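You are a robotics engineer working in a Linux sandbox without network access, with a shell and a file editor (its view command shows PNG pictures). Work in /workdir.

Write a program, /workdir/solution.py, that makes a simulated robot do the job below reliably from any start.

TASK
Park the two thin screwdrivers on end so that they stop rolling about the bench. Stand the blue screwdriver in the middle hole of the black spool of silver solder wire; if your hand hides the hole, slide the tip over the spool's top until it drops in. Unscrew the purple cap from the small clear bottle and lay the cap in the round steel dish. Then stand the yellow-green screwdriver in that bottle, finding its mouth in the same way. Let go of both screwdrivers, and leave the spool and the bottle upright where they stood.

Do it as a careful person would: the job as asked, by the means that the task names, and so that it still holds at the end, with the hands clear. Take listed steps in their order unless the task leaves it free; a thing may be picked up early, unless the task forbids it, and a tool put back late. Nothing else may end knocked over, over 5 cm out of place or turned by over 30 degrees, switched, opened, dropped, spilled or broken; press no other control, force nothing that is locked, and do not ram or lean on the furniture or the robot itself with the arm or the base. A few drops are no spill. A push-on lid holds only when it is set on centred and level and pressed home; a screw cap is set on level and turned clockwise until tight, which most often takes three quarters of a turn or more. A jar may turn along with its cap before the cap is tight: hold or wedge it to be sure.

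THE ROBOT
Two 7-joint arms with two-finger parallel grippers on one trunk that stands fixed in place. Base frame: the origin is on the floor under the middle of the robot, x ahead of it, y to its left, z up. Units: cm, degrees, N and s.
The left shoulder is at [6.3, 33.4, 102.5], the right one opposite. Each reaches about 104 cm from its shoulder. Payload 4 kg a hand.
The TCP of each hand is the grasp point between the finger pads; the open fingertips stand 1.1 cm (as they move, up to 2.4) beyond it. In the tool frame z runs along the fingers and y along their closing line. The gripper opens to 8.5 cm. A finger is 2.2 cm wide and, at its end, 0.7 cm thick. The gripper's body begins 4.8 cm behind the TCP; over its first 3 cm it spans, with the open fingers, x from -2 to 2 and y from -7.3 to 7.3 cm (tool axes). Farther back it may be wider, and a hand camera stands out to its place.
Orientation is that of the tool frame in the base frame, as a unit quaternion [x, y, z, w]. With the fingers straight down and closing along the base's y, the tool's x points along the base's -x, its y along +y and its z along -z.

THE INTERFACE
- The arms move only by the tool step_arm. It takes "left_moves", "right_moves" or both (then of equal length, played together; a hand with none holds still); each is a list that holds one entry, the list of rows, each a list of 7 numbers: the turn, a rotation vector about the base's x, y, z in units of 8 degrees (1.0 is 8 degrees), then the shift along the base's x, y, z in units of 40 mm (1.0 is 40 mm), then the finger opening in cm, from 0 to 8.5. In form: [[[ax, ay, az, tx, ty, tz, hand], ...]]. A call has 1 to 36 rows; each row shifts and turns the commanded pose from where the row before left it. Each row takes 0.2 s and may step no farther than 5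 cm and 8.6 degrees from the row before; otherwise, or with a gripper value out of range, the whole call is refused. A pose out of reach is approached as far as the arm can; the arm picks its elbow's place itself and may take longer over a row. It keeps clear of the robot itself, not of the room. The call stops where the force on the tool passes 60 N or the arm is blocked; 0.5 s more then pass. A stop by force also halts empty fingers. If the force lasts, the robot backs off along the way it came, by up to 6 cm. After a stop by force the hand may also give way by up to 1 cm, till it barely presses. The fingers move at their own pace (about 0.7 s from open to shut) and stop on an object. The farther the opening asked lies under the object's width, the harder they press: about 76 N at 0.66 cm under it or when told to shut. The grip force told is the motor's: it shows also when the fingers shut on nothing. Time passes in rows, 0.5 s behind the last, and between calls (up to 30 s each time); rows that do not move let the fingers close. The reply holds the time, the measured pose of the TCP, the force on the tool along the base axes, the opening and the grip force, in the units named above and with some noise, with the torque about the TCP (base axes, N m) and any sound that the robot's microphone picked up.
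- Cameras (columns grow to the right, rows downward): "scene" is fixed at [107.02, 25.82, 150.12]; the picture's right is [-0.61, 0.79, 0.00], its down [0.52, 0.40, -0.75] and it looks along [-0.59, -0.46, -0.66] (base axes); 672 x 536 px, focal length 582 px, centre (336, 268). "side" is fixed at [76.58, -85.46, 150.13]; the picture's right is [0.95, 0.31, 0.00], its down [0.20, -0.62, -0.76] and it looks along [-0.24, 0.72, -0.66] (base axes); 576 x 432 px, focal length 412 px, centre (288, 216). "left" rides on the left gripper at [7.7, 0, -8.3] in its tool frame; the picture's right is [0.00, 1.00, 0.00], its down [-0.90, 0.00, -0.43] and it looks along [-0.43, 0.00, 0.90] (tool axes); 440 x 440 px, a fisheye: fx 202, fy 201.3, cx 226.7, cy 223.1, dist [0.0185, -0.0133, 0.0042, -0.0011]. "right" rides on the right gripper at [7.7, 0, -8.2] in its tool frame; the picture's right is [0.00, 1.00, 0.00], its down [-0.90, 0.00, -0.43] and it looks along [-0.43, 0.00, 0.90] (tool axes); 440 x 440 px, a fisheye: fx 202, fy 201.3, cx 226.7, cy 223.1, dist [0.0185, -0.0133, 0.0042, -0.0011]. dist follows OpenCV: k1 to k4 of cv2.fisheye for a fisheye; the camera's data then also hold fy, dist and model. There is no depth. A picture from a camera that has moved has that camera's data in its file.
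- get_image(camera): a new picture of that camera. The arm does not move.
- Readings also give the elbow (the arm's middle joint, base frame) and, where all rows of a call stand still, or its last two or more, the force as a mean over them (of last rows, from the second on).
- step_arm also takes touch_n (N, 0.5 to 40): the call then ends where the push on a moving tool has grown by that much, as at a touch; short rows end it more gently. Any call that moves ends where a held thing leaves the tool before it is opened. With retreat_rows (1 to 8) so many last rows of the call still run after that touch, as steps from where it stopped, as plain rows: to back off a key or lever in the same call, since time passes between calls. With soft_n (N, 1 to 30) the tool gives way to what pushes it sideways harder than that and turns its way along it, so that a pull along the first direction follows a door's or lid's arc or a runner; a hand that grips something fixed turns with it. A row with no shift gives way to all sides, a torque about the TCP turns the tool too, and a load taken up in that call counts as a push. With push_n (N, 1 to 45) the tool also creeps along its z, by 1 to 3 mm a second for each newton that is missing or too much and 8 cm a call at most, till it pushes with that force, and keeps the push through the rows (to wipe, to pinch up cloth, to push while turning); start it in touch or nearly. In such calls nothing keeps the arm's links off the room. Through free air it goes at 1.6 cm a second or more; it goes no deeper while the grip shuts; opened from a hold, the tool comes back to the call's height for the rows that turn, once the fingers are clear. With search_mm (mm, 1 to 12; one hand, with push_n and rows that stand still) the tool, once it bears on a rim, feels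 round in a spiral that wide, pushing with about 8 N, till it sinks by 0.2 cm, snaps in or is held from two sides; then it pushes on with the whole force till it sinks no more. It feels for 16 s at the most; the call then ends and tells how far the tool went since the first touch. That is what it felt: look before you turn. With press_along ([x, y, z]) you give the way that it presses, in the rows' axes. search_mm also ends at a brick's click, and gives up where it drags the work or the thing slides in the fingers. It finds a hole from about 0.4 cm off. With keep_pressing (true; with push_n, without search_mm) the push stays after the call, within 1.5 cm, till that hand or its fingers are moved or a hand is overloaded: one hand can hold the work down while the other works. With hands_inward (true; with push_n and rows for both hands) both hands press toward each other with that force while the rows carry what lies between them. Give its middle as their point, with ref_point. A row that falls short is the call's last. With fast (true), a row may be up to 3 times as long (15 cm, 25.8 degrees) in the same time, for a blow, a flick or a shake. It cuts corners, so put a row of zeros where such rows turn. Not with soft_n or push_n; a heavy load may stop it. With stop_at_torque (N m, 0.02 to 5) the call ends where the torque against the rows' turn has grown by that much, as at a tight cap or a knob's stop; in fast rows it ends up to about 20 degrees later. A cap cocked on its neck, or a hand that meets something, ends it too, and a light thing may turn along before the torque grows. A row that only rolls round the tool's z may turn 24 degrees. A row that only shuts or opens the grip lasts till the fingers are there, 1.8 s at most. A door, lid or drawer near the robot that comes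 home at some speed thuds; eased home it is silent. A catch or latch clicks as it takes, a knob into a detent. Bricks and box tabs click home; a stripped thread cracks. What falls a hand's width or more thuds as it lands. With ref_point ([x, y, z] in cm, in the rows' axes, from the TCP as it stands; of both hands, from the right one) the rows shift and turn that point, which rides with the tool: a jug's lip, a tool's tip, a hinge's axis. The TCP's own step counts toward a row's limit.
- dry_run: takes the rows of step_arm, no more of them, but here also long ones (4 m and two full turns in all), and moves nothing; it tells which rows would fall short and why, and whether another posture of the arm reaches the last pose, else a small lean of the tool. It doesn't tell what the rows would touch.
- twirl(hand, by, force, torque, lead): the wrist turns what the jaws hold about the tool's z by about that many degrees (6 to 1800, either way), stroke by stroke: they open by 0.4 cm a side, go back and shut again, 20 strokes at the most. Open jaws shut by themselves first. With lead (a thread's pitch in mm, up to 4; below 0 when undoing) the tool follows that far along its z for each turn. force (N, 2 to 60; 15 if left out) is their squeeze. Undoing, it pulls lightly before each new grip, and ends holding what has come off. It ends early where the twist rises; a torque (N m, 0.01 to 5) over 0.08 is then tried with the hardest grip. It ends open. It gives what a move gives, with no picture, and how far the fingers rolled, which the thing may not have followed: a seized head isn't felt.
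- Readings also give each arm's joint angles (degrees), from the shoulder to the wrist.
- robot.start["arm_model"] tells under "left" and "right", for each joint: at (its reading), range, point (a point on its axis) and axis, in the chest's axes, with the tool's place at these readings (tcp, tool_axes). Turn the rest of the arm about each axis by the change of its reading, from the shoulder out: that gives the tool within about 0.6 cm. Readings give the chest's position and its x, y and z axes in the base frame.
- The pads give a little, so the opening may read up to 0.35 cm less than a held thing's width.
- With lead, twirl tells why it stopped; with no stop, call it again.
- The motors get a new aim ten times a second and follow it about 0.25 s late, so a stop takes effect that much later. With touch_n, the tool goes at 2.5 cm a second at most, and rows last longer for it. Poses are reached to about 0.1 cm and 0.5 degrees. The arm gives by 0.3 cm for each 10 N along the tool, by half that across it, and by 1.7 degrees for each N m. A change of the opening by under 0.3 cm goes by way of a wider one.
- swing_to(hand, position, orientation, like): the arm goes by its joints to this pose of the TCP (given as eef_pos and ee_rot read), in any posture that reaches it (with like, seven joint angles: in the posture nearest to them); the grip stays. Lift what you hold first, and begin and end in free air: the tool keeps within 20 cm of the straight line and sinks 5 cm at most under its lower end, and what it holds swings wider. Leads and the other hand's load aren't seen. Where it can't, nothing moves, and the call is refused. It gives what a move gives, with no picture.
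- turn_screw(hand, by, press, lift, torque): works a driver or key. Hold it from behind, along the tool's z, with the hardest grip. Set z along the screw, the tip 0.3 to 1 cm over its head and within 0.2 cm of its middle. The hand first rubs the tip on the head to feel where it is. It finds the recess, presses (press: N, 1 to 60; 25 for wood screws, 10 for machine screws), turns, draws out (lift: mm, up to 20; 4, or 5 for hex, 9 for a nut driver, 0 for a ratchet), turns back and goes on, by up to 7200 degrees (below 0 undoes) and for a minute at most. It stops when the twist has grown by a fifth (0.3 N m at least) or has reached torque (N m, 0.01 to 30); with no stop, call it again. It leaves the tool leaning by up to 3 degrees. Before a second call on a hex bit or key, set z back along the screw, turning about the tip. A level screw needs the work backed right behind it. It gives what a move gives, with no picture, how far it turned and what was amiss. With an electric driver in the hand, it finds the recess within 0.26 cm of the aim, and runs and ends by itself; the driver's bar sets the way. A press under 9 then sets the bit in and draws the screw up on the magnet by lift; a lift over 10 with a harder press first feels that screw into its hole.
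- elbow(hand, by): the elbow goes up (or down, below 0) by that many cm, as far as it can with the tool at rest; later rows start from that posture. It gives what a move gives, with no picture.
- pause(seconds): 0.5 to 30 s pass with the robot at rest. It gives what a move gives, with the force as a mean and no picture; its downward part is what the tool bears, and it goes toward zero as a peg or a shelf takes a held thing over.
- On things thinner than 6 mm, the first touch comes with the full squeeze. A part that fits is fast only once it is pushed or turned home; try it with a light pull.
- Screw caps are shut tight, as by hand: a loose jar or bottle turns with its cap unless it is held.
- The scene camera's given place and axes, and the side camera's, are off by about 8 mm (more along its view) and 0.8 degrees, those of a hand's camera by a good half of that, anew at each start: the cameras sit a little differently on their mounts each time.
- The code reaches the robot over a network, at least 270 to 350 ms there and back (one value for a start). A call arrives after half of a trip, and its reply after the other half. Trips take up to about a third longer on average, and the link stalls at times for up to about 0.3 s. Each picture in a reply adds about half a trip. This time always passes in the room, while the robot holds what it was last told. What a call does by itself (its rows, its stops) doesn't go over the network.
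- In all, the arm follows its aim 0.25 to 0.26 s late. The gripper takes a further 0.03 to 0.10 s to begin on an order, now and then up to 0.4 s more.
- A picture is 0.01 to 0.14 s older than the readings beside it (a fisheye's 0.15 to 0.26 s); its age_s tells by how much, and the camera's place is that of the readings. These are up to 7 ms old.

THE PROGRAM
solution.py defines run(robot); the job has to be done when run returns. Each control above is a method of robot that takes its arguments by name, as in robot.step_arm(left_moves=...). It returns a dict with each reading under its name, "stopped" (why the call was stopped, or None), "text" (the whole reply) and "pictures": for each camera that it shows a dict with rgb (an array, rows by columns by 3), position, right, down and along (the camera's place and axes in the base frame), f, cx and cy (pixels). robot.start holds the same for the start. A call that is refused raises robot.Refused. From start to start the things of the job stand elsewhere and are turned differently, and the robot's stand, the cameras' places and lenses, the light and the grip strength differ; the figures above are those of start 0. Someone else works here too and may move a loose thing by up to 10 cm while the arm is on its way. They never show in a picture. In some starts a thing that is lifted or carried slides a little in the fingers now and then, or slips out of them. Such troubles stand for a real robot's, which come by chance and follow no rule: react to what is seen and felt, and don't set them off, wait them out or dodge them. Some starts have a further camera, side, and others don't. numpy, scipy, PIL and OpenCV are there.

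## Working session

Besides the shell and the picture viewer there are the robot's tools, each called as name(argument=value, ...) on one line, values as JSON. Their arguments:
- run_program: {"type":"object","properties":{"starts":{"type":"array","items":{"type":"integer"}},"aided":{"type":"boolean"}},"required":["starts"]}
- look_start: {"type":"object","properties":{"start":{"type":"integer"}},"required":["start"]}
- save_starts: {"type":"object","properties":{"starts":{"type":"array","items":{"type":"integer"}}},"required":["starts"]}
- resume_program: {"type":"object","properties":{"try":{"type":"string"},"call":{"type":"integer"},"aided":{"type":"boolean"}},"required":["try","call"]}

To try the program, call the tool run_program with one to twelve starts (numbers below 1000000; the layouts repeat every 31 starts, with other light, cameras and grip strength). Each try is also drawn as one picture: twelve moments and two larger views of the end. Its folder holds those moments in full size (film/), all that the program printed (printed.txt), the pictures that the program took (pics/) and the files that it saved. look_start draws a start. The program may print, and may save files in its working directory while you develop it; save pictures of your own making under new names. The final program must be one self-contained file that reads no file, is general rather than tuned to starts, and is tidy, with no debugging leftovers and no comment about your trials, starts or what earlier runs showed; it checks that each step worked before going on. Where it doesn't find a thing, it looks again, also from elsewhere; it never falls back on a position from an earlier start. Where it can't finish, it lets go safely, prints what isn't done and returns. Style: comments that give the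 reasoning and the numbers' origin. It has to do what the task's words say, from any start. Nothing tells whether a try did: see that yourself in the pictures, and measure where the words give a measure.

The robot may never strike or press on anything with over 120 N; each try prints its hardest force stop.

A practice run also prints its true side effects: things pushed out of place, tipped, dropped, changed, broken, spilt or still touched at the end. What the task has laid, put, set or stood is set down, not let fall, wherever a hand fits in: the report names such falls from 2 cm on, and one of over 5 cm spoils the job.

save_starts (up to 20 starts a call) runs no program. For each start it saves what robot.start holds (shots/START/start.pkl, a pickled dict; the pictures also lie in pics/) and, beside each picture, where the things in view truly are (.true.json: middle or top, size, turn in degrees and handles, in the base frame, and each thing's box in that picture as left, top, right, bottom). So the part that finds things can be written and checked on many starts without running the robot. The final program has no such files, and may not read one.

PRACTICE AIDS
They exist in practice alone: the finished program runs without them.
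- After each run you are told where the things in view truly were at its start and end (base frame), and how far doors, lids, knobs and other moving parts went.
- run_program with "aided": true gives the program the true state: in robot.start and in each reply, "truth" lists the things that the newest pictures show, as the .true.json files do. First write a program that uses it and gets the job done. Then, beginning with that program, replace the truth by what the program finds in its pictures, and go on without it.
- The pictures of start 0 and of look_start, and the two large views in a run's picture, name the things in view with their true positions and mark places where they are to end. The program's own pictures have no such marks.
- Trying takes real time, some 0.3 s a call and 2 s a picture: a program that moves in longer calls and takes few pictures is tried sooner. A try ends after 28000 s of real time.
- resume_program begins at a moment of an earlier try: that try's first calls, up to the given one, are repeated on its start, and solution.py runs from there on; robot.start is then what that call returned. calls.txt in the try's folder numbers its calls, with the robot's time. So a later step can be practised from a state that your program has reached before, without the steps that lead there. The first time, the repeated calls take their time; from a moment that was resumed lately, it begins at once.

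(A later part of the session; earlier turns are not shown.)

```bash
cd /workdir && cat src/30_camera.py && sed -n 1,330p src/40_see.py
```

```text
# ----------------------------------------------------------------------------------------- cameras

class View:
    """One picture with its camera.

    `errors` holds each camera's mounting error once it is known. `gap` is the opening of the camera's
    own hand, and `balls` cover the parts of the robot that may stand in the picture.
    """

    def __init__(self, name, picture, errors, gap, balls):
        self.name, self.errors, self.cues = name, errors, {}
        self.rgb = np.asarray(picture["rgb"])[..., :3].astype(np.float32)
        self.given_origin = np.array(picture["position"], float)
        axes = np.column_stack([picture["right"], picture["down"], picture["along"]])
        self.given_axes = Rotation.from_matrix(axes).as_matrix()
        self.focal = np.array([picture["f"], picture.get("fy", picture["f"])], float)
        self.centre = np.array([picture["cx"], picture["cy"]], float)
        self.fisheye = picture.get("model") == "fisheye"
        self.dist = np.array(picture.get("dist", np.zeros(4)), float)
        self.free = self._free_sight(gap, balls)

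    def frame(self, error=None):
        """The camera's place and axes, corrected by a shift (cm) and a turn (degrees) in its own axes."""
        error = self.errors.get(self.name, np.zeros(6)) if error is None else error
        return self.given_origin + self.given_axes @ error[:3], self.given_axes @ turned(error[3:])

    @property
    def origin(self):
        return self.frame()[0]

    def _bend(self, theta):
        k, t2 = self.dist, theta * theta
        return 1 + t2 * (k[0] + t2 * (k[1] + t2 * (k[2] + t2 * k[3])))

    def _pixels(self, local):
        if self.fisheye:
            r = np.hypot(local[..., 0], local[..., 1]) + 1e-9
            theta = np.minimum(np.arctan2(r, local[..., 2]), 1.5)
            scale = theta * self._bend(theta) / r
        else:
            scale = 1 / np.maximum(local[..., 2], 1e-3)
        return self.centre + self.focal * local[..., :2] * scale[..., None]

    def project(self, points):
        origin, axes = self.frame()
        return self._pixels((points - origin) @ axes)

    def local_rays(self, pixels):
        xy = (pixels - self.centre) / self.focal
        if not self.fisheye:
            return unit(np.concatenate([xy, np.ones_like(xy[..., :1])], -1))
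        bent = norm(xy)[..., None] + 1e-9
        theta = bent
        for _ in range(5):
            theta = bent / self._bend(theta)
        return np.concatenate([xy / bent * np.sin(theta), np.cos(theta)], -1)

    def pixel_size(self, points):
        return norm(points - self.origin) / self.focal[0]

    def _free_sight(self, gap, balls):
        """How far each pixel sees before it meets the robot; zero where it shows nothing of use."""
        free = np.zeros(self.rgb.shape[:2], np.float32)
        free[2:-2, 2:-2] = np.inf
        origin, axes = self.frame()
        local = (balls[0] - origin) @ axes
        for k in np.argsort(-norm(local)):
            if local[k, 2] > balls[1][k] / 2:
                outline = self._pixels(local[k] + balls[1][k] * CIRCLE[:, :2] @ square_to(local[k]))
                cv2.fillConvexPoly(free, np.clip(outline, -9999, 9999).astype(np.int32), float(norm(local[k])))
        if self.name in HANDS:
            rows, cols = np.indices(free.shape)
            free[np.hypot(cols - self.centre[0], rows - self.centre[1]) > 1.08 * self.focal[0]] = 0  # image circle
            free[rows > self.centre[1] + 0.7 * self.focal[1]] = 0  # the gripper's body
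            for box in gripper_boxes(gap):
                corners = self.given_origin + (box - CAMERA_IN_TOOL) @ CAMERA_AXES_IN_TOOL @ self.given_axes.T
                cv2.fillConvexPoly(free, cv2.convexHull(self.project(corners).astype(np.int32)), 0)
        return free

    def sample(self, points, image=None):
        """Values of an image (or the colours) at a 2-D array of points, and whether each is in sight."""
        uv = self.project(points).astype(np.float32)
        values = cv2.remap(self.rgb if image is None else image, uv, None, cv2.INTER_LINEAR)
        return values, cv2.remap(self.free, uv, None, cv2.INTER_NEAREST) > norm(points - self.origin)

    def read_colours(self, bench):
        """Work out how much each pixel looks like each material, from 0 to 1.

        The wood serves as the grey card against colour cast and exposure. The cues rise evenly from
        wood or grey to the full colour, since thin things blend with what lies behind them.
        """
        colours, seen = self.sample(level_grid(WORK_X, WORK_Y, bench, 2.0))
        wood = colours[seen & is_wood(colours)]
        gains = WOOD / np.median(wood, 0) if len(wood) > 30 else 1.0
        r, g, b = np.moveaxis(blur(self.rgb * gains, 0.7), -1, 0)
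        total = r + g + b + 40  # the offset keeps the grain of dark pixels from counting as colour
        cues = {"blue": np.interp((b - np.maximum(r, g)) / total, (-0.17, -0.02, 0.06), (0, 0.35, 1)),
                "green": np.minimum((g - (r + b) / 2) / total + 0.017, (g - r) / total + 0.14) / 0.06,  # not yellow
                "purple": np.minimum(0.4 * r + 0.6 * b - g, 1.5 * (r - g)) / total / 0.08,
                "grey": (0.18 - (r - b) / total) / 0.14,
                "light": np.log((g + 15) / 15) / 3.2}
        self.cues = {name: np.clip(cue, 0, 1).astype(np.float32) for name, cue in cues.items()}
        return self


WOOD = np.array([160.0, 117.0, 88.0])  # the bench's median colour in a well exposed picture
CIRCLE = rot_z(np.arange(0, 360, 15))[..., 0]


def square_to(direction):
    """Two unit vectors square to a direction and to each other."""
    first = unit(np.cross(direction, [1e-3, 2e-3, 1.0]))
    return np.stack([first, np.cross(unit(direction), first)], -2)


def level_grid(x_range, y_range, z, step):
    """Points of a level plane; rows run along x and columns along y."""
    x, y = np.meshgrid(np.arange(*x_range, step), np.arange(*y_range, step), indexing="ij")
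    return np.stack([x, y, np.full_like(x, z)], -1)


def meet_height(origin, rays, z):
    return origin + rays * ((z - origin[..., 2]) / rays[..., 2])[..., None]


def blur(image, sigma):
    return cv2.GaussianBlur(image.astype(np.float32), (0, 0), sigma)


def peak_offset(before, at, after):
    """Where a parabola through three samples peaks, in samples from the middle one."""
    return 0.5 * (before - after) / np.minimum(before - 2 * at + after, -1e-9)


def is_wood(colours):
    """The bench is a warm brown: red well above blue, green between them."""
    r, g, b = np.moveaxis(colours, -1, 0)
    return (r > 1.3 * b) & (r > 1.08 * g) & (g > b) & (r > 45)


def grain_matches(views, z, search, step=0.15, half=14):
    """Find the same patches of wood grain in pairs of views, both laid flat on the plane at height z.

    Returns the two views' indices and the two rays in their cameras' axes for each match.
    """
    grid = level_grid(WORK_X, WORK_Y, z, step)
    span = int(search / step)
    flats = []
    for view in views:
        colours, seen = view.sample(grid)
        sight = grid - view.origin
        # A pixel's footprint grows with distance and slant; beyond 0.45 cm the grain is gone.
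        sharp = norm(sight) ** 2 / np.abs(sight[..., 2]) / view.focal[0] < 0.45
        grey = np.log(colours.sum(-1) + 30)
        good = cv2.erode((seen & sharp & is_wood(blur(colours, 1.5))).astype(np.uint8),
                         np.ones((2 * half + 1,) * 2, np.uint8))
        flats.append((blur(grey, 1.0) - blur(grey, 4.0), good > 0))
    edge = half + span
    spots = np.zeros(grid.shape[:2], bool)
    spots[edge:-edge:half + 4, edge:-edge:half + 4] = True
    first, second, rays_a, rays_b = [], [], [], []
    for a, b in itertools.combinations(range(len(views)), 2):
        shared = np.argwhere(spots & flats[a][1] & flats[b][1])
        pairs = []
        for i, j in shared[::max(1, len(shared) // 70)]:
            patch = flats[a][0][i - half:i + half + 1, j - half:j + half + 1]
            area = flats[b][0][i - edge:i + edge + 1, j - edge:j + edge + 1]
            fit = cv2.matchTemplate(area, patch, cv2.TM_CCOEFF_NORMED)
            u, v = np.unravel_index(fit.argmax(), fit.shape)
            if fit[u, v] > 0.6 and 0 < u < 2 * span and 0 < v < 2 * span:
                shift = [u - span + peak_offset(*fit[u - 1:u + 2, v]),
                         v - span + peak_offset(*fit[u, v - 1:v + 2]), 0]
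                pairs.append((grid[i, j], grid[i, j] + step * np.array(shift)))
        if pairs:
            pairs = np.array(pairs)
            first += [a] * len(pairs)
            second += [b] * len(pairs)
            rays_a += list(views[a].local_rays(views[a].project(pairs[:, 0])))
            rays_b += list(views[b].local_rays(views[b].project(pairs[:, 1])))
    return np.array(first, int), np.array(second, int), np.array(rays_a), np.array(rays_b)


def rough_height(views):
    """The bench's height to about 2 cm: of the usual heights, the one at which most of the grain matches."""
    return float(max(np.arange(64, 93, 2), key=lambda z: len(grain_matches(views, z, 2.5)[0])))


def calibrate(views, errors, z):
    """Fit each camera's mounting error and the bench's height so that all views agree on the grain.

    The hands' poses are exact, so views from differently turned hands pin the errors down.
    Fills `errors`; returns the height and the median disagreement that is left, both in cm.
    """
    names = sorted({view.name for view in views})
    # The data sheet's errors: 0.8 cm and 0.8 degrees for fixed cameras, a good half on a hand.
    spread = np.repeat([0.5 if name in HANDS else 0.9 for name in names], 6)
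    x = np.append(np.concatenate([errors.get(name, np.zeros(6)) for name in names]), z)
    for search, tolerance in ((4.0, 0.3), (0.8, 0.05)):
        first, second, rays_a, rays_b = grain_matches(views, x[-1], search)
        if len(first) < 50:
            raise Setback("too little of the bench is in sight to calibrate the cameras")

        def disagreement(x):
            frames = [view.frame(x[:-1].reshape(-1, 6)[names.index(view.name)]) for view in views]
            origins, axes = (np.array(part) for part in zip(*frames))
            a, b = (meet_height(origins[k], np.einsum("nij,nj->ni", axes[k], rays), x[-1])
                    for k, rays in ((first, rays_a), (second, rays_b)))
            return (a - b)[:, :2]

        def residuals(x):
            return np.concatenate([disagreement(x).ravel(), 0.03 * x[:-1] / spread])

        x = least_squares(residuals, x, loss="soft_l1", f_scale=tolerance, max_nfev=20).x
        x = least_squares(residuals, x, loss="cauchy", f_scale=tolerance, max_nfev=20).x
        errors.update(zip(names, x[:-1].reshape(-1, 6)))
    return float(x[-1]), float(np.median(norm(disagreement(x))))



# ---------------------------------------------------------------------------------- finding things
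# A thing is found by its outline: pairs of points just inside and just outside of it, between which a
# colour cue has to drop. An outline function lists such pairs for many trial places at once, and the
# place with the most contrast over all views wins. A score of 1 is full contrast all round.

# `share` is a group's part in the score, and `full` the drop of the cue that counts as full contrast.
Edges = namedtuple("Edges", "cue inside outside share full", defaults=(1.0,))
# A stray line or edge follows about a quarter of an outline. Where there is no other reason to
# expect the thing, twice that is asked for.
FOUND, CLEARLY = 0.3, 0.48


def contrast(views, outline, places, hidden=0.0):
    """The score of each trial place. Near views count most; a mostly hidden outline counts less.

    `hidden` is the weight with which points that are out of sight count as showing no contrast.
    """
    total = weight = in_sight = 0.0
    for view in views:
        for edges in outline(places, view):
            inside, outside = np.broadcast_arrays(edges.inside, edges.outside)
            inside, outside = (points.reshape(len(places), -1, 3) for points in (inside, outside))
            (high, seen_in), (low, seen_out) = (view.sample(at, view.cues[edges.cue]) for at in (inside, outside))
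            seen = (seen_in & seen_out) * edges.share / seen_in.shape[1]
            sharpness = 1 / (view.pixel_size(inside[:, 0]) ** 2 + 0.1 ** 2)
            total += sharpness * (seen * np.clip((high - low) / edges.full, -1, 1)).sum(1)
            weight += sharpness * (seen.sum(1) + hidden * (edges.share - seen.sum(1)))
            in_sight += seen.sum(1)
    return total / (weight + 1e-9) * np.minimum(in_sight / 0.6, 1)


def best_fit(views, outline, trials, steps, hidden=0.0, pull=0.0):
    """Climb from the best few trial places in steps that shrink to a sixteenth: (score, place).

    Close to a hand, `hidden` keeps a fit from gaining by tucking its weak parts behind the fingers.
    `pull` is the cost of each step away from zero; it settles what the views leave open.
    """
    def score(places):
        return contrast(views, outline, places, hidden) - pull * norm(places / steps)

    if not len(trials):
        return 0.0, None
    scores = np.concatenate([score(trials[k:k + 2000]) for k in range(0, len(trials), 2000)])
    moves = combinations(*[(0, -step, step) for step in steps]).T
    places = trials[np.argsort(-scores)[:3]]
    for place, scale in itertools.product(places, (1, 1, 0.5, 0.5, 0.25, 0.25, 0.125, 0.0625)):
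        place += scale * moves[score(place + scale * moves).argmax()]
    best = score(places).argmax()
    return float(contrast(views, outline, places)[best]), places[best]


def circle_edges(cue, centres, view, radius, sign, share, full=1.0):
    """A level circle with the cue high inside it (sign 1) or outside it (-1), at two widths of blur."""
    reach = sign * (np.array([1.0, 1.8]) * view.pixel_size(centres)[:, None] + [0.03, 0.04 * radius])
    inside, outside = (centres[:, None, None] + r[..., None, None] * CIRCLE for r in (radius - reach, radius + reach))
    return Edges(cue, inside, outside, share, full)


def spool_outline(feet, view):
    """The pale ring on the spool's top: five times as bright as the black hub, nearly twice as the wood."""
    top = feet + SPOOL_HEIGHT * UP
    return [circle_edges("light", top, view, SPOOL_RING_INSIDE, -1, 0.7, 0.5),
            circle_edges("light", top, view, SPOOL_RADIUS, 1, 0.3, 0.18)]


def dish_outline(feet, view):
    """The rim: bare steel within it; without it the wood, seen straight or mirrored in the wall."""
    return [circle_edges("grey", feet + DISH_HEIGHT * UP, view, DISH_RADIUS, 1, 1.0, 0.8)]


def collar_edges(bases, axes, view, share):
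    """The bottle's thin purple collar, against what is seen on either side of it."""
    spokes = CIRCLE[:, :2] @ square_to(axes)
    ring = (bases + COLLAR_HEIGHT * axes)[:, None] + COLLAR_RADIUS * spokes
    across = unit(np.cross(np.cross(axes[:, None], spokes), ring - view.origin))
    reach = (0.4 + 1.5 * view.pixel_size(ring)[..., None]) * across
    return [Edges("purple", ring, ring + side * reach, share / 2, 0.7) for side in (-1, 1)]


def open_outline(feet, view):
    """The open bottle is found by its collar alone, which its shoulder hides from a low camera."""
    return collar_edges(feet, UP[None], view, float(view.origin[2] > feet[0, 2] + BOTTLE_HEIGHT + 2.0))


def fallen_outline(bottles, view):
    """A bottle on its side: its collar, and the sides of its milky body against the wood."""
    body = bottles.butt[:, None] + np.linspace(0.5, BOTTLE_SHOULDER - 0.8, 8)[:, None] * bottles.axis[:, None]
    aside = unit(np.cross(bottles.axis[:, None], body - view.origin))
    blurred = 0.15 + 2 * view.pixel_size(body)[..., None]
    return collar_edges(*bottles, view, 0.5) + [
        Edges("grey", body + side * aside * (BOTTLE_RADIUS - blurred), body + side * aside * (BOTTLE_RADIUS + blurred),
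              0.25, 0.5) for side in (-1, 1)]


def purple_drum(middles, view, height):
    """The silhouette of an upright purple cylinder as wide as the cap."""
    outward = CIRCLE[:, :2] @ square_to(middles - view.origin)
    # The soft sign spreads some points along the straight sides.
    rim = middles[:, None] + CAP_RADIUS * unit(outward * [1, 1, 0]) + np.tanh(6 * outward * UP) * height / 2
    reach = view.pixel_size(middles)[:, None, None] * outward
    return [Edges("purple", rim - k * reach, rim + k * reach, 0.5) for k in (1.3, 3.0)]


def capped_outline(feet, view):
    """On the bottle, the cap and the collar below it make one purple drum."""
    height = CAP_TOP - COLLAR_HEIGHT
    return purple_drum(feet + (CAP_TOP - height / 2) * UP, view, height)


def cap_outline(feet, view):
    return purple_drum(feet + CAP_HEIGHT / 2 * UP, view, CAP_HEIGHT)


def rod_outline(driver, rods, view, colour_left=1.0):
    """A screwdriver: the sides and ends of its coloured handle, its steel shaft, and its dark part."""
    def along(distances):
        return rods.butt[:, None, None] + np.asarray(distances, float)[:, None] * rods.axis[:, None, None]

    first, last = driver.colour_span
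    middle = rods.butt + rods.axis * last / 2
    aside = unit(np.cross(rods.axis, middle - view.origin))[:, None, None] * np.array([-1, 1])[:, None, None]
    blurred = (1.2 * view.pixel_size(middle) + 0.03)[:, None, None, None]
    handle = along(np.linspace(first + 0.6, last - 0.6, 11))
    shaft = along(np.linspace(last + 0.8, driver.length - 0.3, 4))
    insets = np.array([0.2, 0.5, 0.9])
    # A handle under 4.4 pixels wide pales.
    full = colour_left * np.clip(driver.radius / (2.2 * view.pixel_size(middle)), 0.55, 1)[:, None]
    edges = [Edges(driver.colour, handle + aside * np.maximum(driver.radius - k * blurred, 0),
                   handle + aside * (driver.radius + k * blurred), 0.26, full) for k in (1.0, 2.5)]
    edges += [Edges(driver.colour, along(end + sign * insets), along(end - sign * insets), 0.13, full)
              for end, sign in ((first, 1), (last, -1))]
    dark = along(np.linspace(0.25, 0.75, 5) * driver.dark_end)
    return edges + [Edges("grey", shaft, shaft + aside * (0.2 + 2 * blurred), 0.1, 0.4),
                    Edges("light", dark + aside * (driver.radius + 2 * blurred), dark, 0.12, 0.2)]


def spots_with(views, cue, least, z, step, near):
    """The places (x, y) on a level plane where some view shows a cue: all over the bench, or `near` a point."""
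    ranges = (WORK_X, WORK_Y) if near is None else [(at - NEARBY, at + NEARBY) for at in near[:2]]
    grid = level_grid(*ranges, z, step)
    marks = [view.sample(grid, view.cues[cue]) for view in views]
    return grid[..., :2], np.any([seen & (values > least) for values, seen in marks], 0)


NEARBY = 13.0  # a thing may have been moved by 10 cm since it was last seen

# How to find each round thing: its outline, and the cue, radius and height of its most telling circle.
ROUND_THINGS = {"spool": (spool_outline, "grey", SPOOL_RADIUS - 0.45, SPOOL_HEIGHT),
                "dish": (dish_outline, "grey", DISH_RADIUS - 0.8, DISH_HEIGHT),
                "capped bottle": (capped_outline, "purple", CAP_RADIUS - 0.6, CAP_TOP - CAP_HEIGHT / 2),
                "open bottle": (open_outline, "purple", COLLAR_RADIUS, COLLAR_HEIGHT),
                "cap": (cap_outline, "purple", CAP_RADIUS - 0.6, CAP_HEIGHT / 2)}


def find_round(name, views, bench, near=None):
    """A round thing that stands on the bench: (score, the middle of its foot)."""
    outline, cue, radius, height = ROUND_THINGS[name]
    step = 0.3 + 0.05 * radius
    spots, marked = spots_with(views, cue, 0.3, bench.z + height, step, near)
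    cells = int(radius / step) + 1
    ring = np.abs(np.hypot(*np.mgrid[-cells:cells + 1, -cells:cells + 1]) - radius / step) < 0.6
    likely = cv2.filter2D(marked.astype(np.float32), -1, ring / ring.sum()) > 0.3
    score, xy = best_fit(views, lambda xy, view: outline(at_height(xy, bench.z), view),
                         spots[likely & bench.holds(spots)], (step / 2, step / 2))
    return score, None if xy is None else at_height(xy, bench.z)


def find_fallen(views, bench, near):
    """The bottle lying on its side near where it stood: (score, a rod from its base toward its mouth)."""
    def bottles(places):
        axes = level(places[..., 2])
        return Rod(at_height(places, bench.z + BOTTLE_RADIUS) - COLLAR_HEIGHT * axes, axes)

    spots, marked = spots_with(views, "purple", 0.2, bench.z + BOTTLE_RADIUS, 0.25, near)
    by_collar = cv2.dilate(marked.astype(np.uint8), np.ones((13, 13), np.uint8)) & bench.holds(spots)
    trials = [(*spot, angle) for spot in spots[::3, ::3][by_collar[::3, ::3] > 0] for angle in range(0, 360, 10)]
    score, place = best_fit(views, lambda places, view: fallen_outline(bottles(places), view),
                            np.array(trials), (0.3, 0.3, 4.0))
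    return score, None if place is None else bottles(place)


def lines_with(views, cue, bench, z, near):
    """Places (x, y, heading) on a level plane where some view shows a thin line of colour."""
    step, lines = 0.35, []
    spots, marked = spots_with(views, cue, 0.42, z, step, near)
    x, y = np.mgrid[-10:11, -10:11]
    for angle in range(0, 180, 10):
        dx, dy, _ = level(angle)
        aside = np.abs(x * dy - y * dx)
        # The colour is on the line, and not 1.5 cm to either side of it.
        line, beside = ((np.abs(aside - off / step) < 0.6) & (np.hypot(x, y) <= 10) for off in (0, 1.5))
        ridge = cv2.filter2D(marked.astype(np.float32), -1, line / line.sum() - beside / beside.sum())
        lines += [(*spot, angle) for spot in spots[(ridge > max(0.3, ridge.max() - 0.4)) & bench.holds(spots)]]
    return lines


def find_lying(driver, views, bench, props, near=None):
    """A screwdriver that lies on the bench, or has fallen onto a thing of the room `props`: (score, rod)."""
    z = bench.z + driver.radius

    def rods(x, y, angle, lift=0.0, dip=0.0):
        axes = (rot_z(angle) @ rot_y(dip))[..., 0]
        return Rod(np.stack([x, y, 0 * x + z + lift], -1) - np.mean(driver.colour_span) * axes, axes)

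    def outline(places, view):
        return rod_outline(driver, rods(*places.T), view)

    def fit(trials, steps, hidden=0.0):
        score, place = best_fit(views, outline, np.array(trials), steps, hidden)
        if place is None:
            return score, None
        end_for_end = place * [1, 1, 1, 1, -1][:len(steps)] + [0, 0, 180, 0, 0][:len(steps)]
        score, place = best_fit(views, outline, np.array([place, end_for_end]), steps, hidden)
        return score, rods(*place)

    flat = fit(lines_with(views, driver.colour, bench, z, near), (0.2, 0.2, 2.5))
    if flat[0] > 0.6:
        return flat
    propped = fit([(*line, lift, dip) for lift in np.arange(1.0, DISH_HEIGHT + 1.5, 0.8)
                   for line in lines_with(views, driver.colour, bench, z + lift, near)[::2]
                   if props.distance(at_height(line, z)) < 0.6 * driver.length
                   for dip in range(-36, 37, 12)], (0.2, 0.2, 3.0, 0.3, 4.0), hidden=0.5)
    # Two more ways to move always fit a little better, so this has to win by a good margin.
    return propped if propped[0] > max(flat[0] + 0.15, CLEARLY) else flat


def find_held(driver, views, pose, pinch, axis):
    """A screwdriver held at the point `pinch` and last seen along `axis`: (score, rod), all in tool axes.

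    Flat pads leave it three ways to slide: along itself, across, and turning about the pinch.
    """
    across = np.cross(axis, [0, 1, 0])

    def rods(places):
        axes = rot_y(places[..., 2]) @ axis
        return Rod(pinch + places[..., 1:2] * across + (places[..., :1] - driver.grip_at) * axes, axes)

    def outline(places, view):
        butts, axes = rods(places)
        return rod_outline(driver, Rod(pose.points(butts), axes @ pose.r.T), view)

    # If it was moved just before the fingers shut, they may have it anywhere on its handle.
    trials = combinations(np.arange(-8, 2.1, 0.5), (-0.4, 0, 0.4), np.arange(-54, 55, 3)).T
    score, place = best_fit(views, outline, trials, (0.12, 0.15, 1.5), hidden=0.5, pull=0.003)
    return score, rods(place)


def find_standing(driver, views, foot):
    """A screwdriver with its tip on its holder's floor and passing through the hole: (score, rod)."""
    holder = driver.holder
    colour_left = 0.6 if holder == "bottle" else 1.0  # most of it is seen through the milky wall

    def rods(places):
        tips = foot + at_height(places[..., :2], HOLDER_FLOOR[holder])
        axes = unit(tips - foot - at_height(places[..., 2:4], HOLDER_HEIGHT[holder]))
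        lift = np.clip(places[..., 4:], 0, 0.8)  # a leaning tip may ride up the wall
        return Rod(tips - (driver.length + lift) * axes, axes)

    def disc(radius):
        return np.vstack([[0, 0], 0.5 * radius * CIRCLE[::3, :2], radius * CIRCLE[:, :2]])

    trials = [(*tip, *top, 0.2) for tip in disc(HOLDER_INSIDE[holder]) for top in disc(HOLDER_BORE[holder])]
    score, place = best_fit(views, lambda places, view: rod_outline(driver, rods(places), view, colour_left),
                            np.array(trials), (0.15, 0.15, 0.1, 0.1, 0.2), hidden=0.5)
    return score, rods(place)


class Bench:
    """The bench's height and its outline: the hull of the largest stretch of wood at that height."""

    STEP = 0.5

    def __init__(self, views, z):
        self.z = z
        self.grid = level_grid(WORK_X, WORK_Y, z, self.STEP)
        wood = cv2.morphologyEx(self._wood(views), cv2.MORPH_OPEN, np.ones((9, 9), np.uint8))
        outlines, _ = cv2.findContours(wood, cv2.RETR_EXTERNAL, cv2.CHAIN_APPROX_SIMPLE)
        top = cv2.fillConvexPoly(np.zeros_like(wood), cv2.convexHull(max(outlines, key=cv2.contourArea)), 1)
        self.inset = self._depth(top) - self._depth(1 - top)
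        self.box = self.grid[top > 0, :2].min(0) - 1.0, self.grid[top > 0, :2].max(0) + 1.0

    def _wood(self, views):
        """Where the views agree on wood. Steep ones count most, since glare greys it at a slant."""
        votes = 0.0
        for view in views:
            grey, seen = view.sample(self.grid, view.cues["grey"])
            votes += seen * np.sign(0.35 - grey) * unit(view.origin - self.grid)[..., 2] ** 2
        return (votes > 0.3).astype(np.uint8)  # the margin is one slanted view, which may take the floor for wood

    def _depth(self, mask):
        return cv2.distanceTransform(mask, cv2.DIST_L2, 5) * self.STEP

    def _lookup(self, chart, points):
        cells = np.round((points[..., :2] - self.grid[0, 0, :2]) / self.STEP).astype(int)
        return chart[tuple(np.moveaxis(np.clip(cells, 0, np.array(chart.shape) - 1), -1, 0))]

    def edge_distance(self, points):
        """How far inside the bench's edge points lie; below zero beyond it."""
        return self._lookup(self.inset, points)

    def holds(self, points):
        """Whether points may lie over the bench. Glare can cut a corner off its outline, so this goes by a box."""
        return ((self.box[0] < points[..., :2]) & (points[..., :2] < self.box[1])).all(-1)

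    def bare_spots(self, views, driver, rod):
        """A test for places to lay a screwdriver at: bare wood, or where it lies now, well inside the edge."""
        wood = self._wood(views)
        wood[Room(self.z, {driver: rod}).distance(self.grid) < 1.5] = 1
        chart = np.minimum(self._depth(wood) - 2.0, self.inset - 5.0)
        return lambda points: self._lookup(chart, points) > 0
```

```bash
cd /workdir && cat src/50_plan.py
```

```text
# ---------------------------------------------------------------------------------------- planning
# Each planner lists many candidate poses, drops those out of reach or too near to something, and
# ranks the rest. Scores are in arbitrary points; room to spare counts up to a comfortable amount.

PICK_GAP = 3.2       # leaves a good centimetre on either side of a handle
DRAG_GAP = 1.8       # in a tight spot: 0.4 cm on either side, twice the error of a close look
PICK_RISE = 5.0      # the hand takes its last look from this far over the grasp
TIP_LIFT = 0.08      # the fingertips' height over the bench as they close
HOVER = 2.5          # the tip's height over the hole while it is lined up; allows for a slide in the fingers
RETREAT = 5.0        # takes the fingertips 2 cm clear of a let-go screwdriver that leans their way
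LET_GO_GAP = 4.5
ARM_GAP = 1.5        # room between the arms on top of that to things: the balls cover them only roughly
POOR_PLAN, GOOD_PLAN = 6.3, 7.0  # of the 11.5 points that a grasp and its standing pose can get together
CHANCE = np.random.default_rng(0)


def ranked(scores):
    """The indices of the possible candidates, best first."""
    return np.argsort(-scores)[:np.isfinite(scores).sum()]


def merit(slack, clearance):
    """Points for room to spare; minus infinity where there is too little."""
    points = 1.0 * np.minimum(slack, 2.0) + 1.5 * np.minimum(clearance, 2.5)
    return np.where((slack > 0) & (clearance > 0.5), points, -np.inf)


def rate(arm, room, stations, other=None, fingers_on_bench=False):
    """The merit of candidates that each have to pass several stations, given as (poses, gap)."""
    slack = np.min([arm.slack(poses) for poses, _ in stations], 0)
    clearance = np.zeros_like(slack)
    live = np.flatnonzero(slack > 0)
    if len(live):
        bodies = [arm.balls(poses.pick(live), gap) for poses, gap in stations]
        gaps = [room.clearance(body, fingers_on_bench) for body in bodies]
        if other is not None:
            gaps += [ball_gap(body, other) - ARM_GAP for body in bodies]
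        clearance[live] = np.min(gaps, 0)
    return merit(slack, clearance) - room.whim * CHANCE.random(len(slack))


Grasp = namedtuple("Grasp", "score hand pose rod")  # rod: the screwdriver in tool axes


def grasps(hand, arm, room, driver, rod, grip_at, leans, skews=(0,), gap=PICK_GAP):
    """Ways to pinch a lying screwdriver, best first.

    The hand leans along the screwdriver, so that both fingertips come down to the bench. It may roll
    a little, too: up to 8 degrees the higher pad still reaches below the handle's middle.
    A skewed grasp turns the screwdriver into line as the fingers close.
    """
    lean, spin, roll, skew = combinations(leans, (0, 180), (0, -4, 4, -8, 8), skews)
    azimuth = heading(rod.axis) + skew
    r = leaning(azimuth, lean, spin, roll)
    along = rot_z(azimuth)[..., 0]
    # The pads meet the handle on a short line across their lowest corner; find the middle of that line.
    slant, rolled = np.radians(np.maximum(np.abs(lean), 0.01)), np.radians(np.abs(roll))
    depth = (driver.radius - TIP_LIFT - (driver.radius + FINGER_THICKNESS) * np.sin(rolled)) / np.cos(rolled)
    behind = depth * np.tan(slant)
    ahead = np.minimum(depth / np.tan(slant), 2 * FINGER_HALF_WIDTH / np.cos(slant) - behind)
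    toward = np.where(lean >= 0, 1.0, -1.0)
    middle, tilt = rod.butt + grip_at * rod.axis, tilt_of(rod)
    below = -(rot_z(azimuth) @ rot_x(roll))[..., 2]
    corner = below * depth[:, None] - along * (toward * (ahead - behind) / 2)[:, None]
    corner_in_tool = np.stack([-FINGER_HALF_WIDTH * toward * np.where(spin == 0, 1, -1), 0 * lean,
                               0 * lean + fingertip_reach(2 * driver.radius)], -1)
    poses = pose_with(tilt @ r, corner_in_tool, middle + corner @ tilt.T)
    stations = [(arm.drawn_in(poses.shifted(rise * UP)), gap) for rise in (PICK_RISE / 2, PICK_RISE)]
    score = rate(arm, room, [(poses, gap), (poses.shifted(1.5 * UP), gap)] + stations, None, True)
    score -= ((lean - 12) / 35) ** 2 + 0.35 * np.abs(roll) + 0.15 * np.abs(skew)
    axes = along @ tilt.T
    return [Grasp(score[k], hand, poses.pick(k), rod_in_tool(poses.pick(k), Rod(middle - grip_at * axes[k], axes[k])))
            for k in ranked(score)]


# The fingers point toward `azimuth`, and the screwdriver's butt leans by `tilt` in the direction `toward`.
Stance = namedtuple("Stance", "score azimuth toward tilt")
Standing = namedtuple("Standing", "hover down rest away")
# In the spool's short hole the screwdriver comes to rest at 22 degrees. If it falls there from
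# upright, the step of its handle may catch on the rim and lever the tip up. So it goes in leaning,
# with the tip ending near the far wall, and is tipped nearly all the way before it is let go.
SPOOL_TILT, SPOOL_TILT_ON = 12.0, 5.0
LEAN_WAYS = np.arange(0, 360, 30)


def finger_room(driver, pose, foot):
    """How far a hand with a screwdriver may sink till its fingers' corners are 0.35 cm over the holder."""
    corners = itertools.product((-FINGER_HALF_WIDTH, FINGER_HALF_WIDTH), (-1.2, 1.2), (fingertip_reach(1.0), 0.0))
    return pose.points(list(corners))[..., 2].min(-1) - foot[2] - HOLDER_HEIGHT[driver.holder] - 0.35


def passes_hole(driver, rod, foot):
    """Whether a screwdriver goes through its holder's hole, give or take the 0.6 cm that it may be seen off."""
    through = meet_height(rod.butt, rod.axis, foot[2] + HOLDER_HEIGHT[driver.holder]) - foot
    return norm(through[:2]) < HOLDER_BORE[driver.holder] + 0.6


def tip_height(driver, rod, foot):
    """The height of a screwdriver's tip over its holder's floor."""
    return rod.butt[2] + driver.length * rod.axis[2] - foot[2] - HOLDER_FLOOR[driver.holder]


def standing_poses(driver, held, foot, stance):
    """The hand's stations: over the hole, down in it, at letting go, and drawn back."""
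    holder, tip = driver.holder, held.butt + driver.length * held.axis
    forward = unit(UP - held.axis * held.axis[2])
    upright = rot_z(stance.azimuth) @ np.array([forward, np.cross(forward, held.axis), -held.axis])
    r = tipped(stance.toward, stance.tilt) @ upright
    way = r @ held.axis
    over, under = (meet_height(foot + HOLDER_HEIGHT[holder] * UP, way, foot[2] + height)
                   for height in (HOLDER_HEIGHT[holder] + HOVER, HOLDER_FLOOR[holder]))
    down = pose_with(r, tip, under)
    if holder == "spool":
        rest = pose_with(tipped(stance.toward, SPOOL_TILT_ON) @ r, tip, under)
    else:
        rest = down = down.shifted(way * np.minimum(finger_room(driver, down, foot), 0)[..., None])
    return Standing(pose_with(r, tip, over), down, rest, rest.backed(RETREAT))


def plan_standing(arm, room, driver, held, foot, start, favour):
    """Stances for lowering a held screwdriver into its holder, best first.

    `favour` holds points for each of the LEAN_WAYS in the spool. The bottle has room for a lean of
    8 degrees, which may serve to raise or lower the wrist.
    """
    azimuths = np.arange(-180, 180, 10)
    if driver.holder == "spool":
        azimuth, toward, tilt = combinations(azimuths, LEAN_WAYS, [SPOOL_TILT])
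        score = np.interp(toward, LEAN_WAYS, favour)
    else:
        azimuth, tilt = combinations(azimuths, (0, -4, 4, -8, 8))
        toward, score = azimuth, -0.3 * np.abs(tilt)
    hover, _, rest, away = standing_poses(driver, held, foot, Stance(0, azimuth, toward, tilt))
    score += rate(arm, room.without(driver.holder), [(hover, 1.0), (rest, LET_GO_GAP), (away, LET_GO_GAP)])
    score -= np.abs(arm.joints(hover) - arm.joints(start))[:, 4:].sum(-1) / 250
    return [Stance(score[k], azimuth[k], toward[k], tilt[k]) for k in ranked(score)]


def plan_upending(arm, room, bench, driver, held, start, hover):
    """Poses with a lifted screwdriver upright and its tip low over open bench, on the way to `hover`; best first.

    While it lies level it hangs by the very edge of the pads, so that is no time to take it up high.
    """
    x, y, turn = combinations(np.arange(-20, 21, 4), np.arange(-20, 21, 4), np.arange(-60, 61, 20))
    tips = at_height(start.p, room.bench + 3.0) + level_shifts(x, y)
    poses = pose_with(rot_z(turn) @ hover.r, held.butt + driver.length * held.axis, tips)
    space, inset = room.distance(tips), bench.edge_distance(tips)
    detour = sum(np.abs(arm.joints(poses) - arm.joints(end)).sum(-1) for end in (start, hover))
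    score = rate(arm, room, [(poses, 1.0)]) + 0.4 * np.minimum(space, 8.0) - 0.1 * np.hypot(x, y) - detour / 60
    score += 0.8 * np.minimum(inset, driver.length + 4.0)  # if it slips, it may topple its whole length and roll on
    return [poses.pick(k) for k in ranked(np.where((space > 3.0) & (inset > 6.0), score, -np.inf))]


def plan_direct(arms, room, driver, rod, foot, favour):
    """The best grasp with which the screwdriver can be stood in its holder, or None.

    The fingers have to point toward the tip or straight down: when the screwdriver is upright the
    hand then lies level or above it, clear of the bench.
    """
    best = None
    for hand, arm in arms.items():
        for grasp in grasps(hand, arm, room, driver, rod, driver.grip_at, range(0, 51, 10))[:8]:
            stances = plan_standing(arm, room, driver, grasp.rod, foot, grasp.pose, favour)
            if stances and (best is None or grasp.score + stances[0].score > best.score):
                best = grasp._replace(score=grasp.score + stances[0].score)
    return best


def plan_relay(arms, room, driver, rod, foot, favour, is_free):
    """A grasp and a pose to lay the screwdriver down at, such that it can be stood from there."""
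    options = []
    for hand, arm in arms.items():
        # The nearer to the balance point, about 4.5 cm from the butt, the better it is held.
        found = [grasp._replace(score=grasp.score - 0.2 * abs(grip_at - 4.5))
                 for grip_at in (1.2, 2.2, 4.5, driver.colour_span[1] - 1.7)
                 for grasp in grasps(hand, arm, room, driver, rod, grip_at, range(-50, 51, 10), (0, -15, 15, -30, 30))]
        options += sorted(found, key=lambda grasp: -grasp.score)[:3]
    x, y, turn = combinations(np.arange(-24, 25, 4), np.arange(-32, 33, 4), np.arange(-180, 180, 20))
    middles = at_height(rod.butt + rod.axis * driver.length / 2 + level_shifts(x, y), room.bench + driver.radius)
    for grasp in sorted(options, key=lambda grasp: -grasp.score):
        arm = arms[grasp.hand]
        poses = pose_with(rot_z(turn) @ tilt_of(rod).T @ grasp.pose.r,
                          grasp.rod.butt + grasp.rod.axis * driver.length / 2, middles)
        line = poses.points(grasp.rod.butt + np.linspace(0, driver.length, 5)[:, None] * grasp.rod.axis)
        axes = poses.r @ grasp.rod.axis
        space = room.distance(line).min(-1)
        # A quick test that some hand has an easy grasp there saves most of the full plans.
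        usual = Pose(line[:, 1] + 2 * UP, leaning(heading(axes), 20, 180))
        easy = np.max([other.slack(usual) for other in arms.values()], 0)
        live = np.flatnonzero(is_free(line).all(-1) & (space > 3) & (easy > 1) & (arm.slack(poses) > 0))
        if not len(live):
            continue
        spots = poses.pick(live)
        score = rate(arm, room, [(spots, PICK_GAP), (spots.shifted(PICK_RISE * UP), PICK_GAP)], None, True)
        score += (0.4 * np.minimum(space, 9) - 0.08 * np.hypot(x, y) - np.abs(turn) / 120)[live]
        for k in ranked(score)[:12]:
            then = plan_direct(arms, room, driver, Rod(line[live[k], 0], axes[live[k]]), foot, favour)
            if then is not None and then.score > GOOD_PLAN:
                return grasp, spots.pick(k)
    return None


def plan_putting_by(arm, room, bench, start, load):
    """Poses that set a load on open bench near by, held as it is; best first."""
    x, y = combinations(np.arange(-20, 21, 4), np.arange(-20, 21, 4))
    height = (start.points(load[:, :3])[:, 2] - load[:, 3]).min() - bench.z
    poses = joined([start] * len(x)).shifted(level_shifts(x, y) - height * UP)
    points = poses.points(load[:, :3])
    space = (np.minimum(room.distance(points), bench.edge_distance(points)) - load[:, 3]).min(-1)
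    score = rate(arm, room, [(poses, CAP_GAP)], None, True) + np.minimum(space, 5.0) - 0.1 * np.hypot(x, y)
    return [poses.pick(k) for k in ranked(np.where(space > 1.0, score, -np.inf))]


def plan_drag(arms, room, bench, driver, rod):
    """A pinch at one of a screwdriver's ends, and the shift that draws it into the open by that end; or None.

    The pads should lie wholly on it, as the blade is too thin to be held; where room is short they jut out.
    """
    tight = room.squeezed()
    turn, length = combinations(np.arange(-60, 61, 20), (4, 7, 10))
    best_score, best = -np.inf, None
    for (hand, arm), ahead, inset in itertools.product(arms.items(), (-1, 1), (0.2, FINGER_HALF_WIDTH + 0.3)):
        ways = ahead * length[:, None] * (rot_z(turn) @ rod.axis)
        lines = rod_points(driver, rod) + ways[:, None]
        space = np.minimum(room.distance(lines), bench.edge_distance(lines) - 1.0).min(-1)
        gain = np.where(space > 0.5, 2 * np.minimum(space, 4.0) - 0.1 * length + 4 * inset, -np.inf)
        grip_at = inset if ahead < 0 else driver.length - inset
        for grasp in grasps(hand, arm, tight, driver, rod, grip_at, range(-50, 51, 10), gap=DRAG_GAP)[:5]:
            starts = joined([grasp.pose] * len(ways))
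            stations = [(starts.shifted(share * ways), DRAG_GAP) for share in (0.25, 0.5, 0.75, 1.0)]
            score = grasp.score + gain + rate(arm, tight, stations, None, True)
            if score.max() > best_score:
                best_score, best = score.max(), (grasp, ways[score.argmax()])
    return best


HOLD_GAP, CAP_GAP = 7.5, 5.4   # openings with which the fingers go round the bottle and the cap
FALLEN_GAP = 6.2               # and round the bottle when it lies on the bench
HOLD_BACK = 7.0                # the holding hand comes in and leaves along its fingers by this much
BOTTLE_IN_TOOL = (0, 0, 0.9)   # its axis lies between the pads' front halves
CAP_LET_GO = 4.6
CAP_RISE = 4.0
OVER_DISH = DISH_HEIGHT + 2.2
CAP_LEANS = [(0, 0), *itertools.product((10, 20, 30, 40, 50), (0, 180))]  # lean and spin of a hand on the cap
Uncapping = namedtuple("Uncapping", "score holder hold turner lean spin first stroke")


def bottle_grip(foot, azimuth, lean, height, spin=0.0):
    return pose_with(leaning(azimuth, lean, spin), BOTTLE_IN_TOOL, foot + np.multiply.outer(height, UP))


def plan_righting(arms, room, fallen, foot):
    """A grasp of the fallen bottle, and the pose that stands it at `foot` or as near as there is room; or None.

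    The fingers point a little toward its base, so that the hand ends up clear of the bench. They take it
    0.5 cm less deep than usual, so that they may roll round it by 16 degrees without meeting the bench.
    """
    leans, spins, rolls = combinations((10, 20, 30, 40), (0, 180), (0, -8, 8, -16, 16))
    axes = leaning(heading(-fallen.axis), leans, spins, rolls)
    grips = pose_with(axes, BOTTLE_IN_TOOL, fallen.butt + 6.0 * fallen.axis).backed(0.5)
    spots = foot + np.vstack([away * CIRCLE for away in range(5)])
    spot = spots[np.minimum(room.distance(spots), BOTTLE_RADIUS + 0.8).argmax()]
    best_score, best = -np.inf, None
    for hand, arm in arms.items():
        stations = [(grips, FALLEN_GAP), (arm.drawn_in(grips.shifted(PICK_RISE * UP)), FALLEN_GAP)]
        scores = rate(arm, room, stations, None, True) - 0.1 * np.abs(rolls)
        for k in ranked(scores):
            grip = grips.pick(k)
            stands = bottle_grip(spot, np.arange(-180.0, 180.0, 10.0), 90 - leans[k], 6.0, 180 - spins[k]).backed(0.5)
            score = scores[k] + rate(arm, room, [(stands, HOLD_GAP), (stands.shifted(PICK_RISE * UP), HOLD_GAP)])
            score -= np.abs(arm.joints(stands) - arm.joints(grip))[:, 4:].sum(-1) / 100
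            if score.max() > best_score:
                grasp = Grasp(scores[k], hand, grip, rod_in_tool(grip, fallen))
                best_score, best = score.max(), (grasp, stands.pick(score.argmax()))
    return best


def cap_in_tool(lean):
    """The middle of the gripped cap in tool axes; the pads' lowest corner ends 0.25 cm over its edge."""
    lean = np.radians(lean)
    inset = (CAP_HEIGHT / 2 - 0.25 - FINGER_HALF_WIDTH * np.sin(lean)) / np.cos(lean)
    # A leaning pad meets the cap on the upright line through its lowest corner, shifted toward the middle.
    aside = 0.55 * np.sin(lean)
    return aside * np.cos(lean), fingertip_reach(2 * CAP_RADIUS) - inset - aside * np.sin(lean)


def cap_grip(middle, azimuth, lean, spin):
    x, z = cap_in_tool(lean)
    return pose_with(leaning(azimuth, lean, spin), [x if spin else -x, 0, z], middle)


def plan_dish(arm, room, grip, cap, dish, other=None):
    """Where in the dish, and turned how, to lay a cap held with the pose `grip`: (score, pose), best first.

    `cap` is the cap's middle in tool axes. The poses are for the cap resting at the bench's height.
    """
    turn, x, y = combinations(np.arange(-180, 180, 15), (0, -1.5, 1.5), (0, -1.5, 1.5))
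    spots = at_height(dish, room.bench + CAP_HEIGHT / 2) + level_shifts(x, y)
    poses = pose_with(rot_z(turn) @ grip.r, cap, spots)
    stations = [(poses.shifted(rise * UP), CAP_LET_GO) for rise in (0.2, OVER_DISH)]
    score = rate(arm, room, stations, other, True) - 0.5 * np.hypot(x, y)
    score -= np.abs(arm.joints(poses) - arm.joints(grip))[:, 4:].sum(-1) / 250
    return [(score[k], poses.pick(k)) for k in ranked(score)]


def plan_cap_pick(arms, room, foot, dish):
    """The best grasp of a loose cap with which it can be laid in the dish, or None."""
    best = None
    middle = foot + CAP_HEIGHT / 2 * UP
    for (hand, arm), (lean, spin) in itertools.product(arms.items(), CAP_LEANS):
        grips = cap_grip(middle, np.arange(-180.0, 180.0, 15.0), lean, spin)
        stations = [(grips, CAP_GAP), (arm.drawn_in(grips.shifted(PICK_RISE * UP)), CAP_GAP)]
        scores = rate(arm, room, stations, None, True) - (lean / 25) ** 2 - np.abs(arm.joints(grips)[:, 6]) / 250
        for k in ranked(scores)[:1]:
            grip = grips.pick(k)
            for score, _ in plan_dish(arm, room, grip, (middle - grip.p) @ grip.r, dish)[:1]:
                if best is None or scores[k] + score > best.score:
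                    best = Grasp(scores[k] + score, hand, grip, None)
    return best


def longest_stroke(points, joints, most):
    """The best run of neighbouring candidates that a wrist passes without a jump: (score, first, steps)."""
    best = (-np.inf, 0, 0)
    smooth = np.abs(np.roll(joints, -1, 0) - joints).max(-1) < 40
    worst = points
    for steps in range(1, most + 1):
        worst = np.where(np.roll(smooth, 1 - steps), np.minimum(worst, np.roll(points, -steps)), -np.inf)
        if steps >= 3:
            best = max(best, (worst.max() + 2.0 * np.log(steps), int(worst.argmax()), steps))
    return best


def plan_uncapping(arms, room, foot, dish):
    """Ways to unscrew the cap, best first. `room` is without the bottle.

    One hand holds the body from the side, nearly level so that its camera stays clear of the other.
    That one grips the cap from above. Where it can't reach straight down it leans, and its wrist then
    goes round the bottle's axis in each stroke.
    """
    plans = []
    azimuths = np.arange(-180.0, 180.0, 10.0)
    cap = foot + (CAP_TOP - CAP_HEIGHT / 2) * UP
    for holder in HANDS:
        arm, turner = arms[holder], arms[OTHER[holder]]
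        azimuth, lean, height = combinations(azimuths, (70, 78, 86), (5.5, 6.6))
        holds = bottle_grip(foot, azimuth, lean, height)
        hold_score = rate(arm, room, [(holds.backed(back), HOLD_GAP) for back in (0, HOLD_BACK / 2, HOLD_BACK)])
        live = np.flatnonzero(hold_score > hold_score.max() - 2.5 - 2 * room.whim)
        for cap_lean, spin in CAP_LEANS:
            grips = cap_grip(cap, azimuths, cap_lean, spin)
            alone = rate(turner, room, [(grips, CAP_GAP), (grips.shifted(2.5 * UP), CAP_GAP)])
            if not len(live) or not np.isfinite(alone).any():
                continue
            grip = grips.pick(alone.argmax())
            to_dish = plan_dish(turner, room, grip, (cap - grip.p) @ grip.r, dish)
            body, joints = turner.balls(grips, CAP_GAP), turner.joints(grips)
            for k in live if to_dish else []:
                apart = ball_gap(body, arm.balls(holds.pick(k), 2 * BOTTLE_RADIUS))
                score, first, steps = longest_stroke(alone + merit(2.0, apart - 0.5), joints, 12)
                score += hold_score[k] + 0.3 * to_dish[0][0] - (cap_lean / 25) ** 2
                if np.isfinite(score):
                    plans.append(Uncapping(score, holder, (azimuth[k], lean[k], height[k]), OTHER[holder],
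                                           cap_lean, spin, azimuths[first], 10.0 * steps))
    return sorted(plans, key=lambda plan: -plan.score)


def plan_lean(arms, room):
    """Points, from zero down, for each way that the blue screwdriver may lean in the spool.

    It should leave room for the hands on the bottle, and for picking up the other screwdriver.
    """
    things, favour = room.things, []
    for toward in LEAN_WAYS:
        axis = -tipped(toward, 22.0) @ UP
        rod = Rod(things["spool"] - SPOOL_HOLE * level(toward) - BLUE.length * axis, axis)
        plans = plan_uncapping(arms, Room(room.bench, {**things, BLUE: rod}).without("bottle"),
                               things["bottle"], things["dish"])
        favour.append(max([0.0] + [plan.score for plan in plans[:1]])
                      + 0.25 * min(norm((rod.butt - things[GREEN].butt)[:2]), 14))
    return np.array(favour) - max(favour)


def plan_look(arm, room, start, targets, others, across=None):
    """Poses from which an open hand's camera sees all `targets` from near by, best first.

    `others` lists the other arm's balls, as it stands and as it is going to stand.
    `across` is a level line to look along, if it matters.
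    From 35 degrees up, the known height of a thing tells its distance to 0.2 cm.
    """
    bearing, rise, distance = combinations(np.arange(0, 360, 20), (25, 35, 45, 55), (22, 28, 35, 45))
    sight = (rot_z(bearing) @ rot_y(rise))[..., 0]
    eyes = np.mean(targets, 0) - sight * distance[:, None]
    rays = np.concatenate([np.linspace(target, eyes, 13, axis=1)[:, 3:] for target in targets], 1)
    open_view = np.minimum(room.distance(rays).min(-1), ball_gap((rays, np.zeros(rays.shape[1])), others[0]))
    view_score = np.minimum(open_view, 2.0) - 0.15 * distance - 0.08 * np.abs(rise - 42)
    if across is not None:
        view_score += 8 * np.minimum(np.abs(sight @ across), 0.6)
    axes = leaning(*combinations(np.arange(0, 360, 20), (10, 35, 55, 75), np.arange(0, 360, 90)))
    # The fingers fill the picture's lower third, so aim for 14 degrees over its middle.
    centred = sight @ (axes @ (CAMERA_AXES_IN_TOOL @ [0, -0.24, 0.97])).T
    i, j = np.nonzero((centred > np.cos(np.radians(18))) & (open_view > 0.5)[:, None])
    poses = pose_with(axes[j], CAMERA_IN_TOOL, eyes[i])
    score = view_score[i] + 20 * centred[i, j] - np.abs(arm.joints(poses) - arm.joints(start)).sum(-1) / 200
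    live = ranked(np.where(arm.slack(poses) > 0, score, -np.inf))[:600]
    poses = poses.pick(live)
    # Nothing is gained by looking from a tight spot: keep 4 cm more from the things and the other arm.
    centres, radii = pooled(others)
    score = score[live] + rate(arm, room, [(poses, OPEN)], (centres, radii + 4.0))
    score += merit(2.0, room.clearance(arm.balls(poses, OPEN)) - 4.0)
    return [poses.pick(k) for k in ranked(score)]


def straight(start, goal, count):
    share = np.linspace(0, 1, count + 1)[:, None]
    return Pose(start.p + share * (goal.p - start.p), turned(share * turn_between(start.r, goal.r)) @ start.r)


def crossings(arm, start, goal):
    """Ways between two poses: straight, and with the wrist's joints turning evenly.

    The latter never meets a joint's end, where the shortest turn may.
    """
    q0, q1 = arm.joints(start), arm.joints(goal)
    count = int(max(3, norm(goal.p - start.p) / 2.0, np.abs(q1 - q0).max() / 5))
    line = straight(start, goal, count)
    share = np.linspace(0, 1, count + 1)[:, None]
    wrist = arm.wrist(start) + share * (arm.wrist(goal) - arm.wrist(start))
    r = arm.tool_axes(wrist, (q0 + share * (q1 - q0))[:, 4:])
    return line, Pose(line.p, r), Pose(wrist + arm.hand * r[..., 2], r)


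def keeps_clear(clearance, wanted):
    """Whether a path has the wanted clearance; near its ends it may be as tight as they are."""
    index = np.arange(len(clearance))
    ramps = [np.maximum(end + 0.25 * steps - 0.8, min(end, 0.6) - 0.2)
             for end, steps in ((clearance[0], index), (clearance[-1], index[::-1]))]
    return clearance[-1] > 0.3 and (clearance >= np.minimum(np.minimum(*ramps), wanted)).all()


# The room that a path leaves to things and to the other arm, and the share of full speed on it.
Margins = namedtuple("Margins", "things arm speed")
ROOMY, TIGHT = Margins(2.5, 4.5, 1.0), Margins(1.0, 2.5, 0.4)


def plan_paths(arm, room, start, goal, then, gap, load, others, bench, margins):
    """Clear paths (up, across, down) from one pose to another, cheapest first.

    The poses in `then` are to follow, and must be clear of the other arm as well.
    With a load, low paths that stay over the bench are preferred: it is the least far to fall.
    """
    paths = []
    onward = paced(joined([goal, goal, *then]), 3.0, 15.0)
    for rise in (0, 3, 6, 10, 14, 19, 25, 32):
        cruise = min(start.p[2], goal.p[2]) + rise
        lifted, lowering = (arm.drawn_in(end.shifted(max(cruise - end.p[2], 0) * UP)) for end in (start, goal))
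        for across in crossings(arm, lifted, lowering):
            if load is not None:  # the hand rises as the load's low end swings down
                lowest = (across.points(load[:, :3])[..., 2] - load[:, 3]).min(-1, keepdims=True)
                across = across.shifted(np.maximum(room.bench + margins.things + 0.2 - lowest, 0) * UP)
            path = paced(joined([start, arm.drawn_in(across), goal]), 2.0, 5.0)
            slack, steps = arm.slack(path), np.abs(np.diff(arm.joints(path), axis=0))
            if slack.min() < min(slack[0], slack[-1], 0) - 0.3 or steps.max() > 40:
                continue
            whole, count = joined([path, onward]), len(slack)
            body = arm.balls(whole, gap, load)
            apart = ball_gap(body, others)
            if (apart[count:].min() > 0.5 and keeps_clear(apart[:count], margins.arm)
                    and keeps_clear(room.clearance(body)[:count], margins.things)):
                cost = norm(np.diff(path.p, axis=0)).sum() + 0.1 * steps.sum()
                if load is not None:
                    carried = path.points(load[:, :3]).mean(-2)
                    cost += 2 * carried[:, 2].mean() + np.maximum(6.0 - bench.edge_distance(carried), 0).sum()
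                paths.append((cost, path))
        if len(paths) >= 4:
            break
    return [path for _, path in sorted(paths, key=lambda entry: entry[0])]
```

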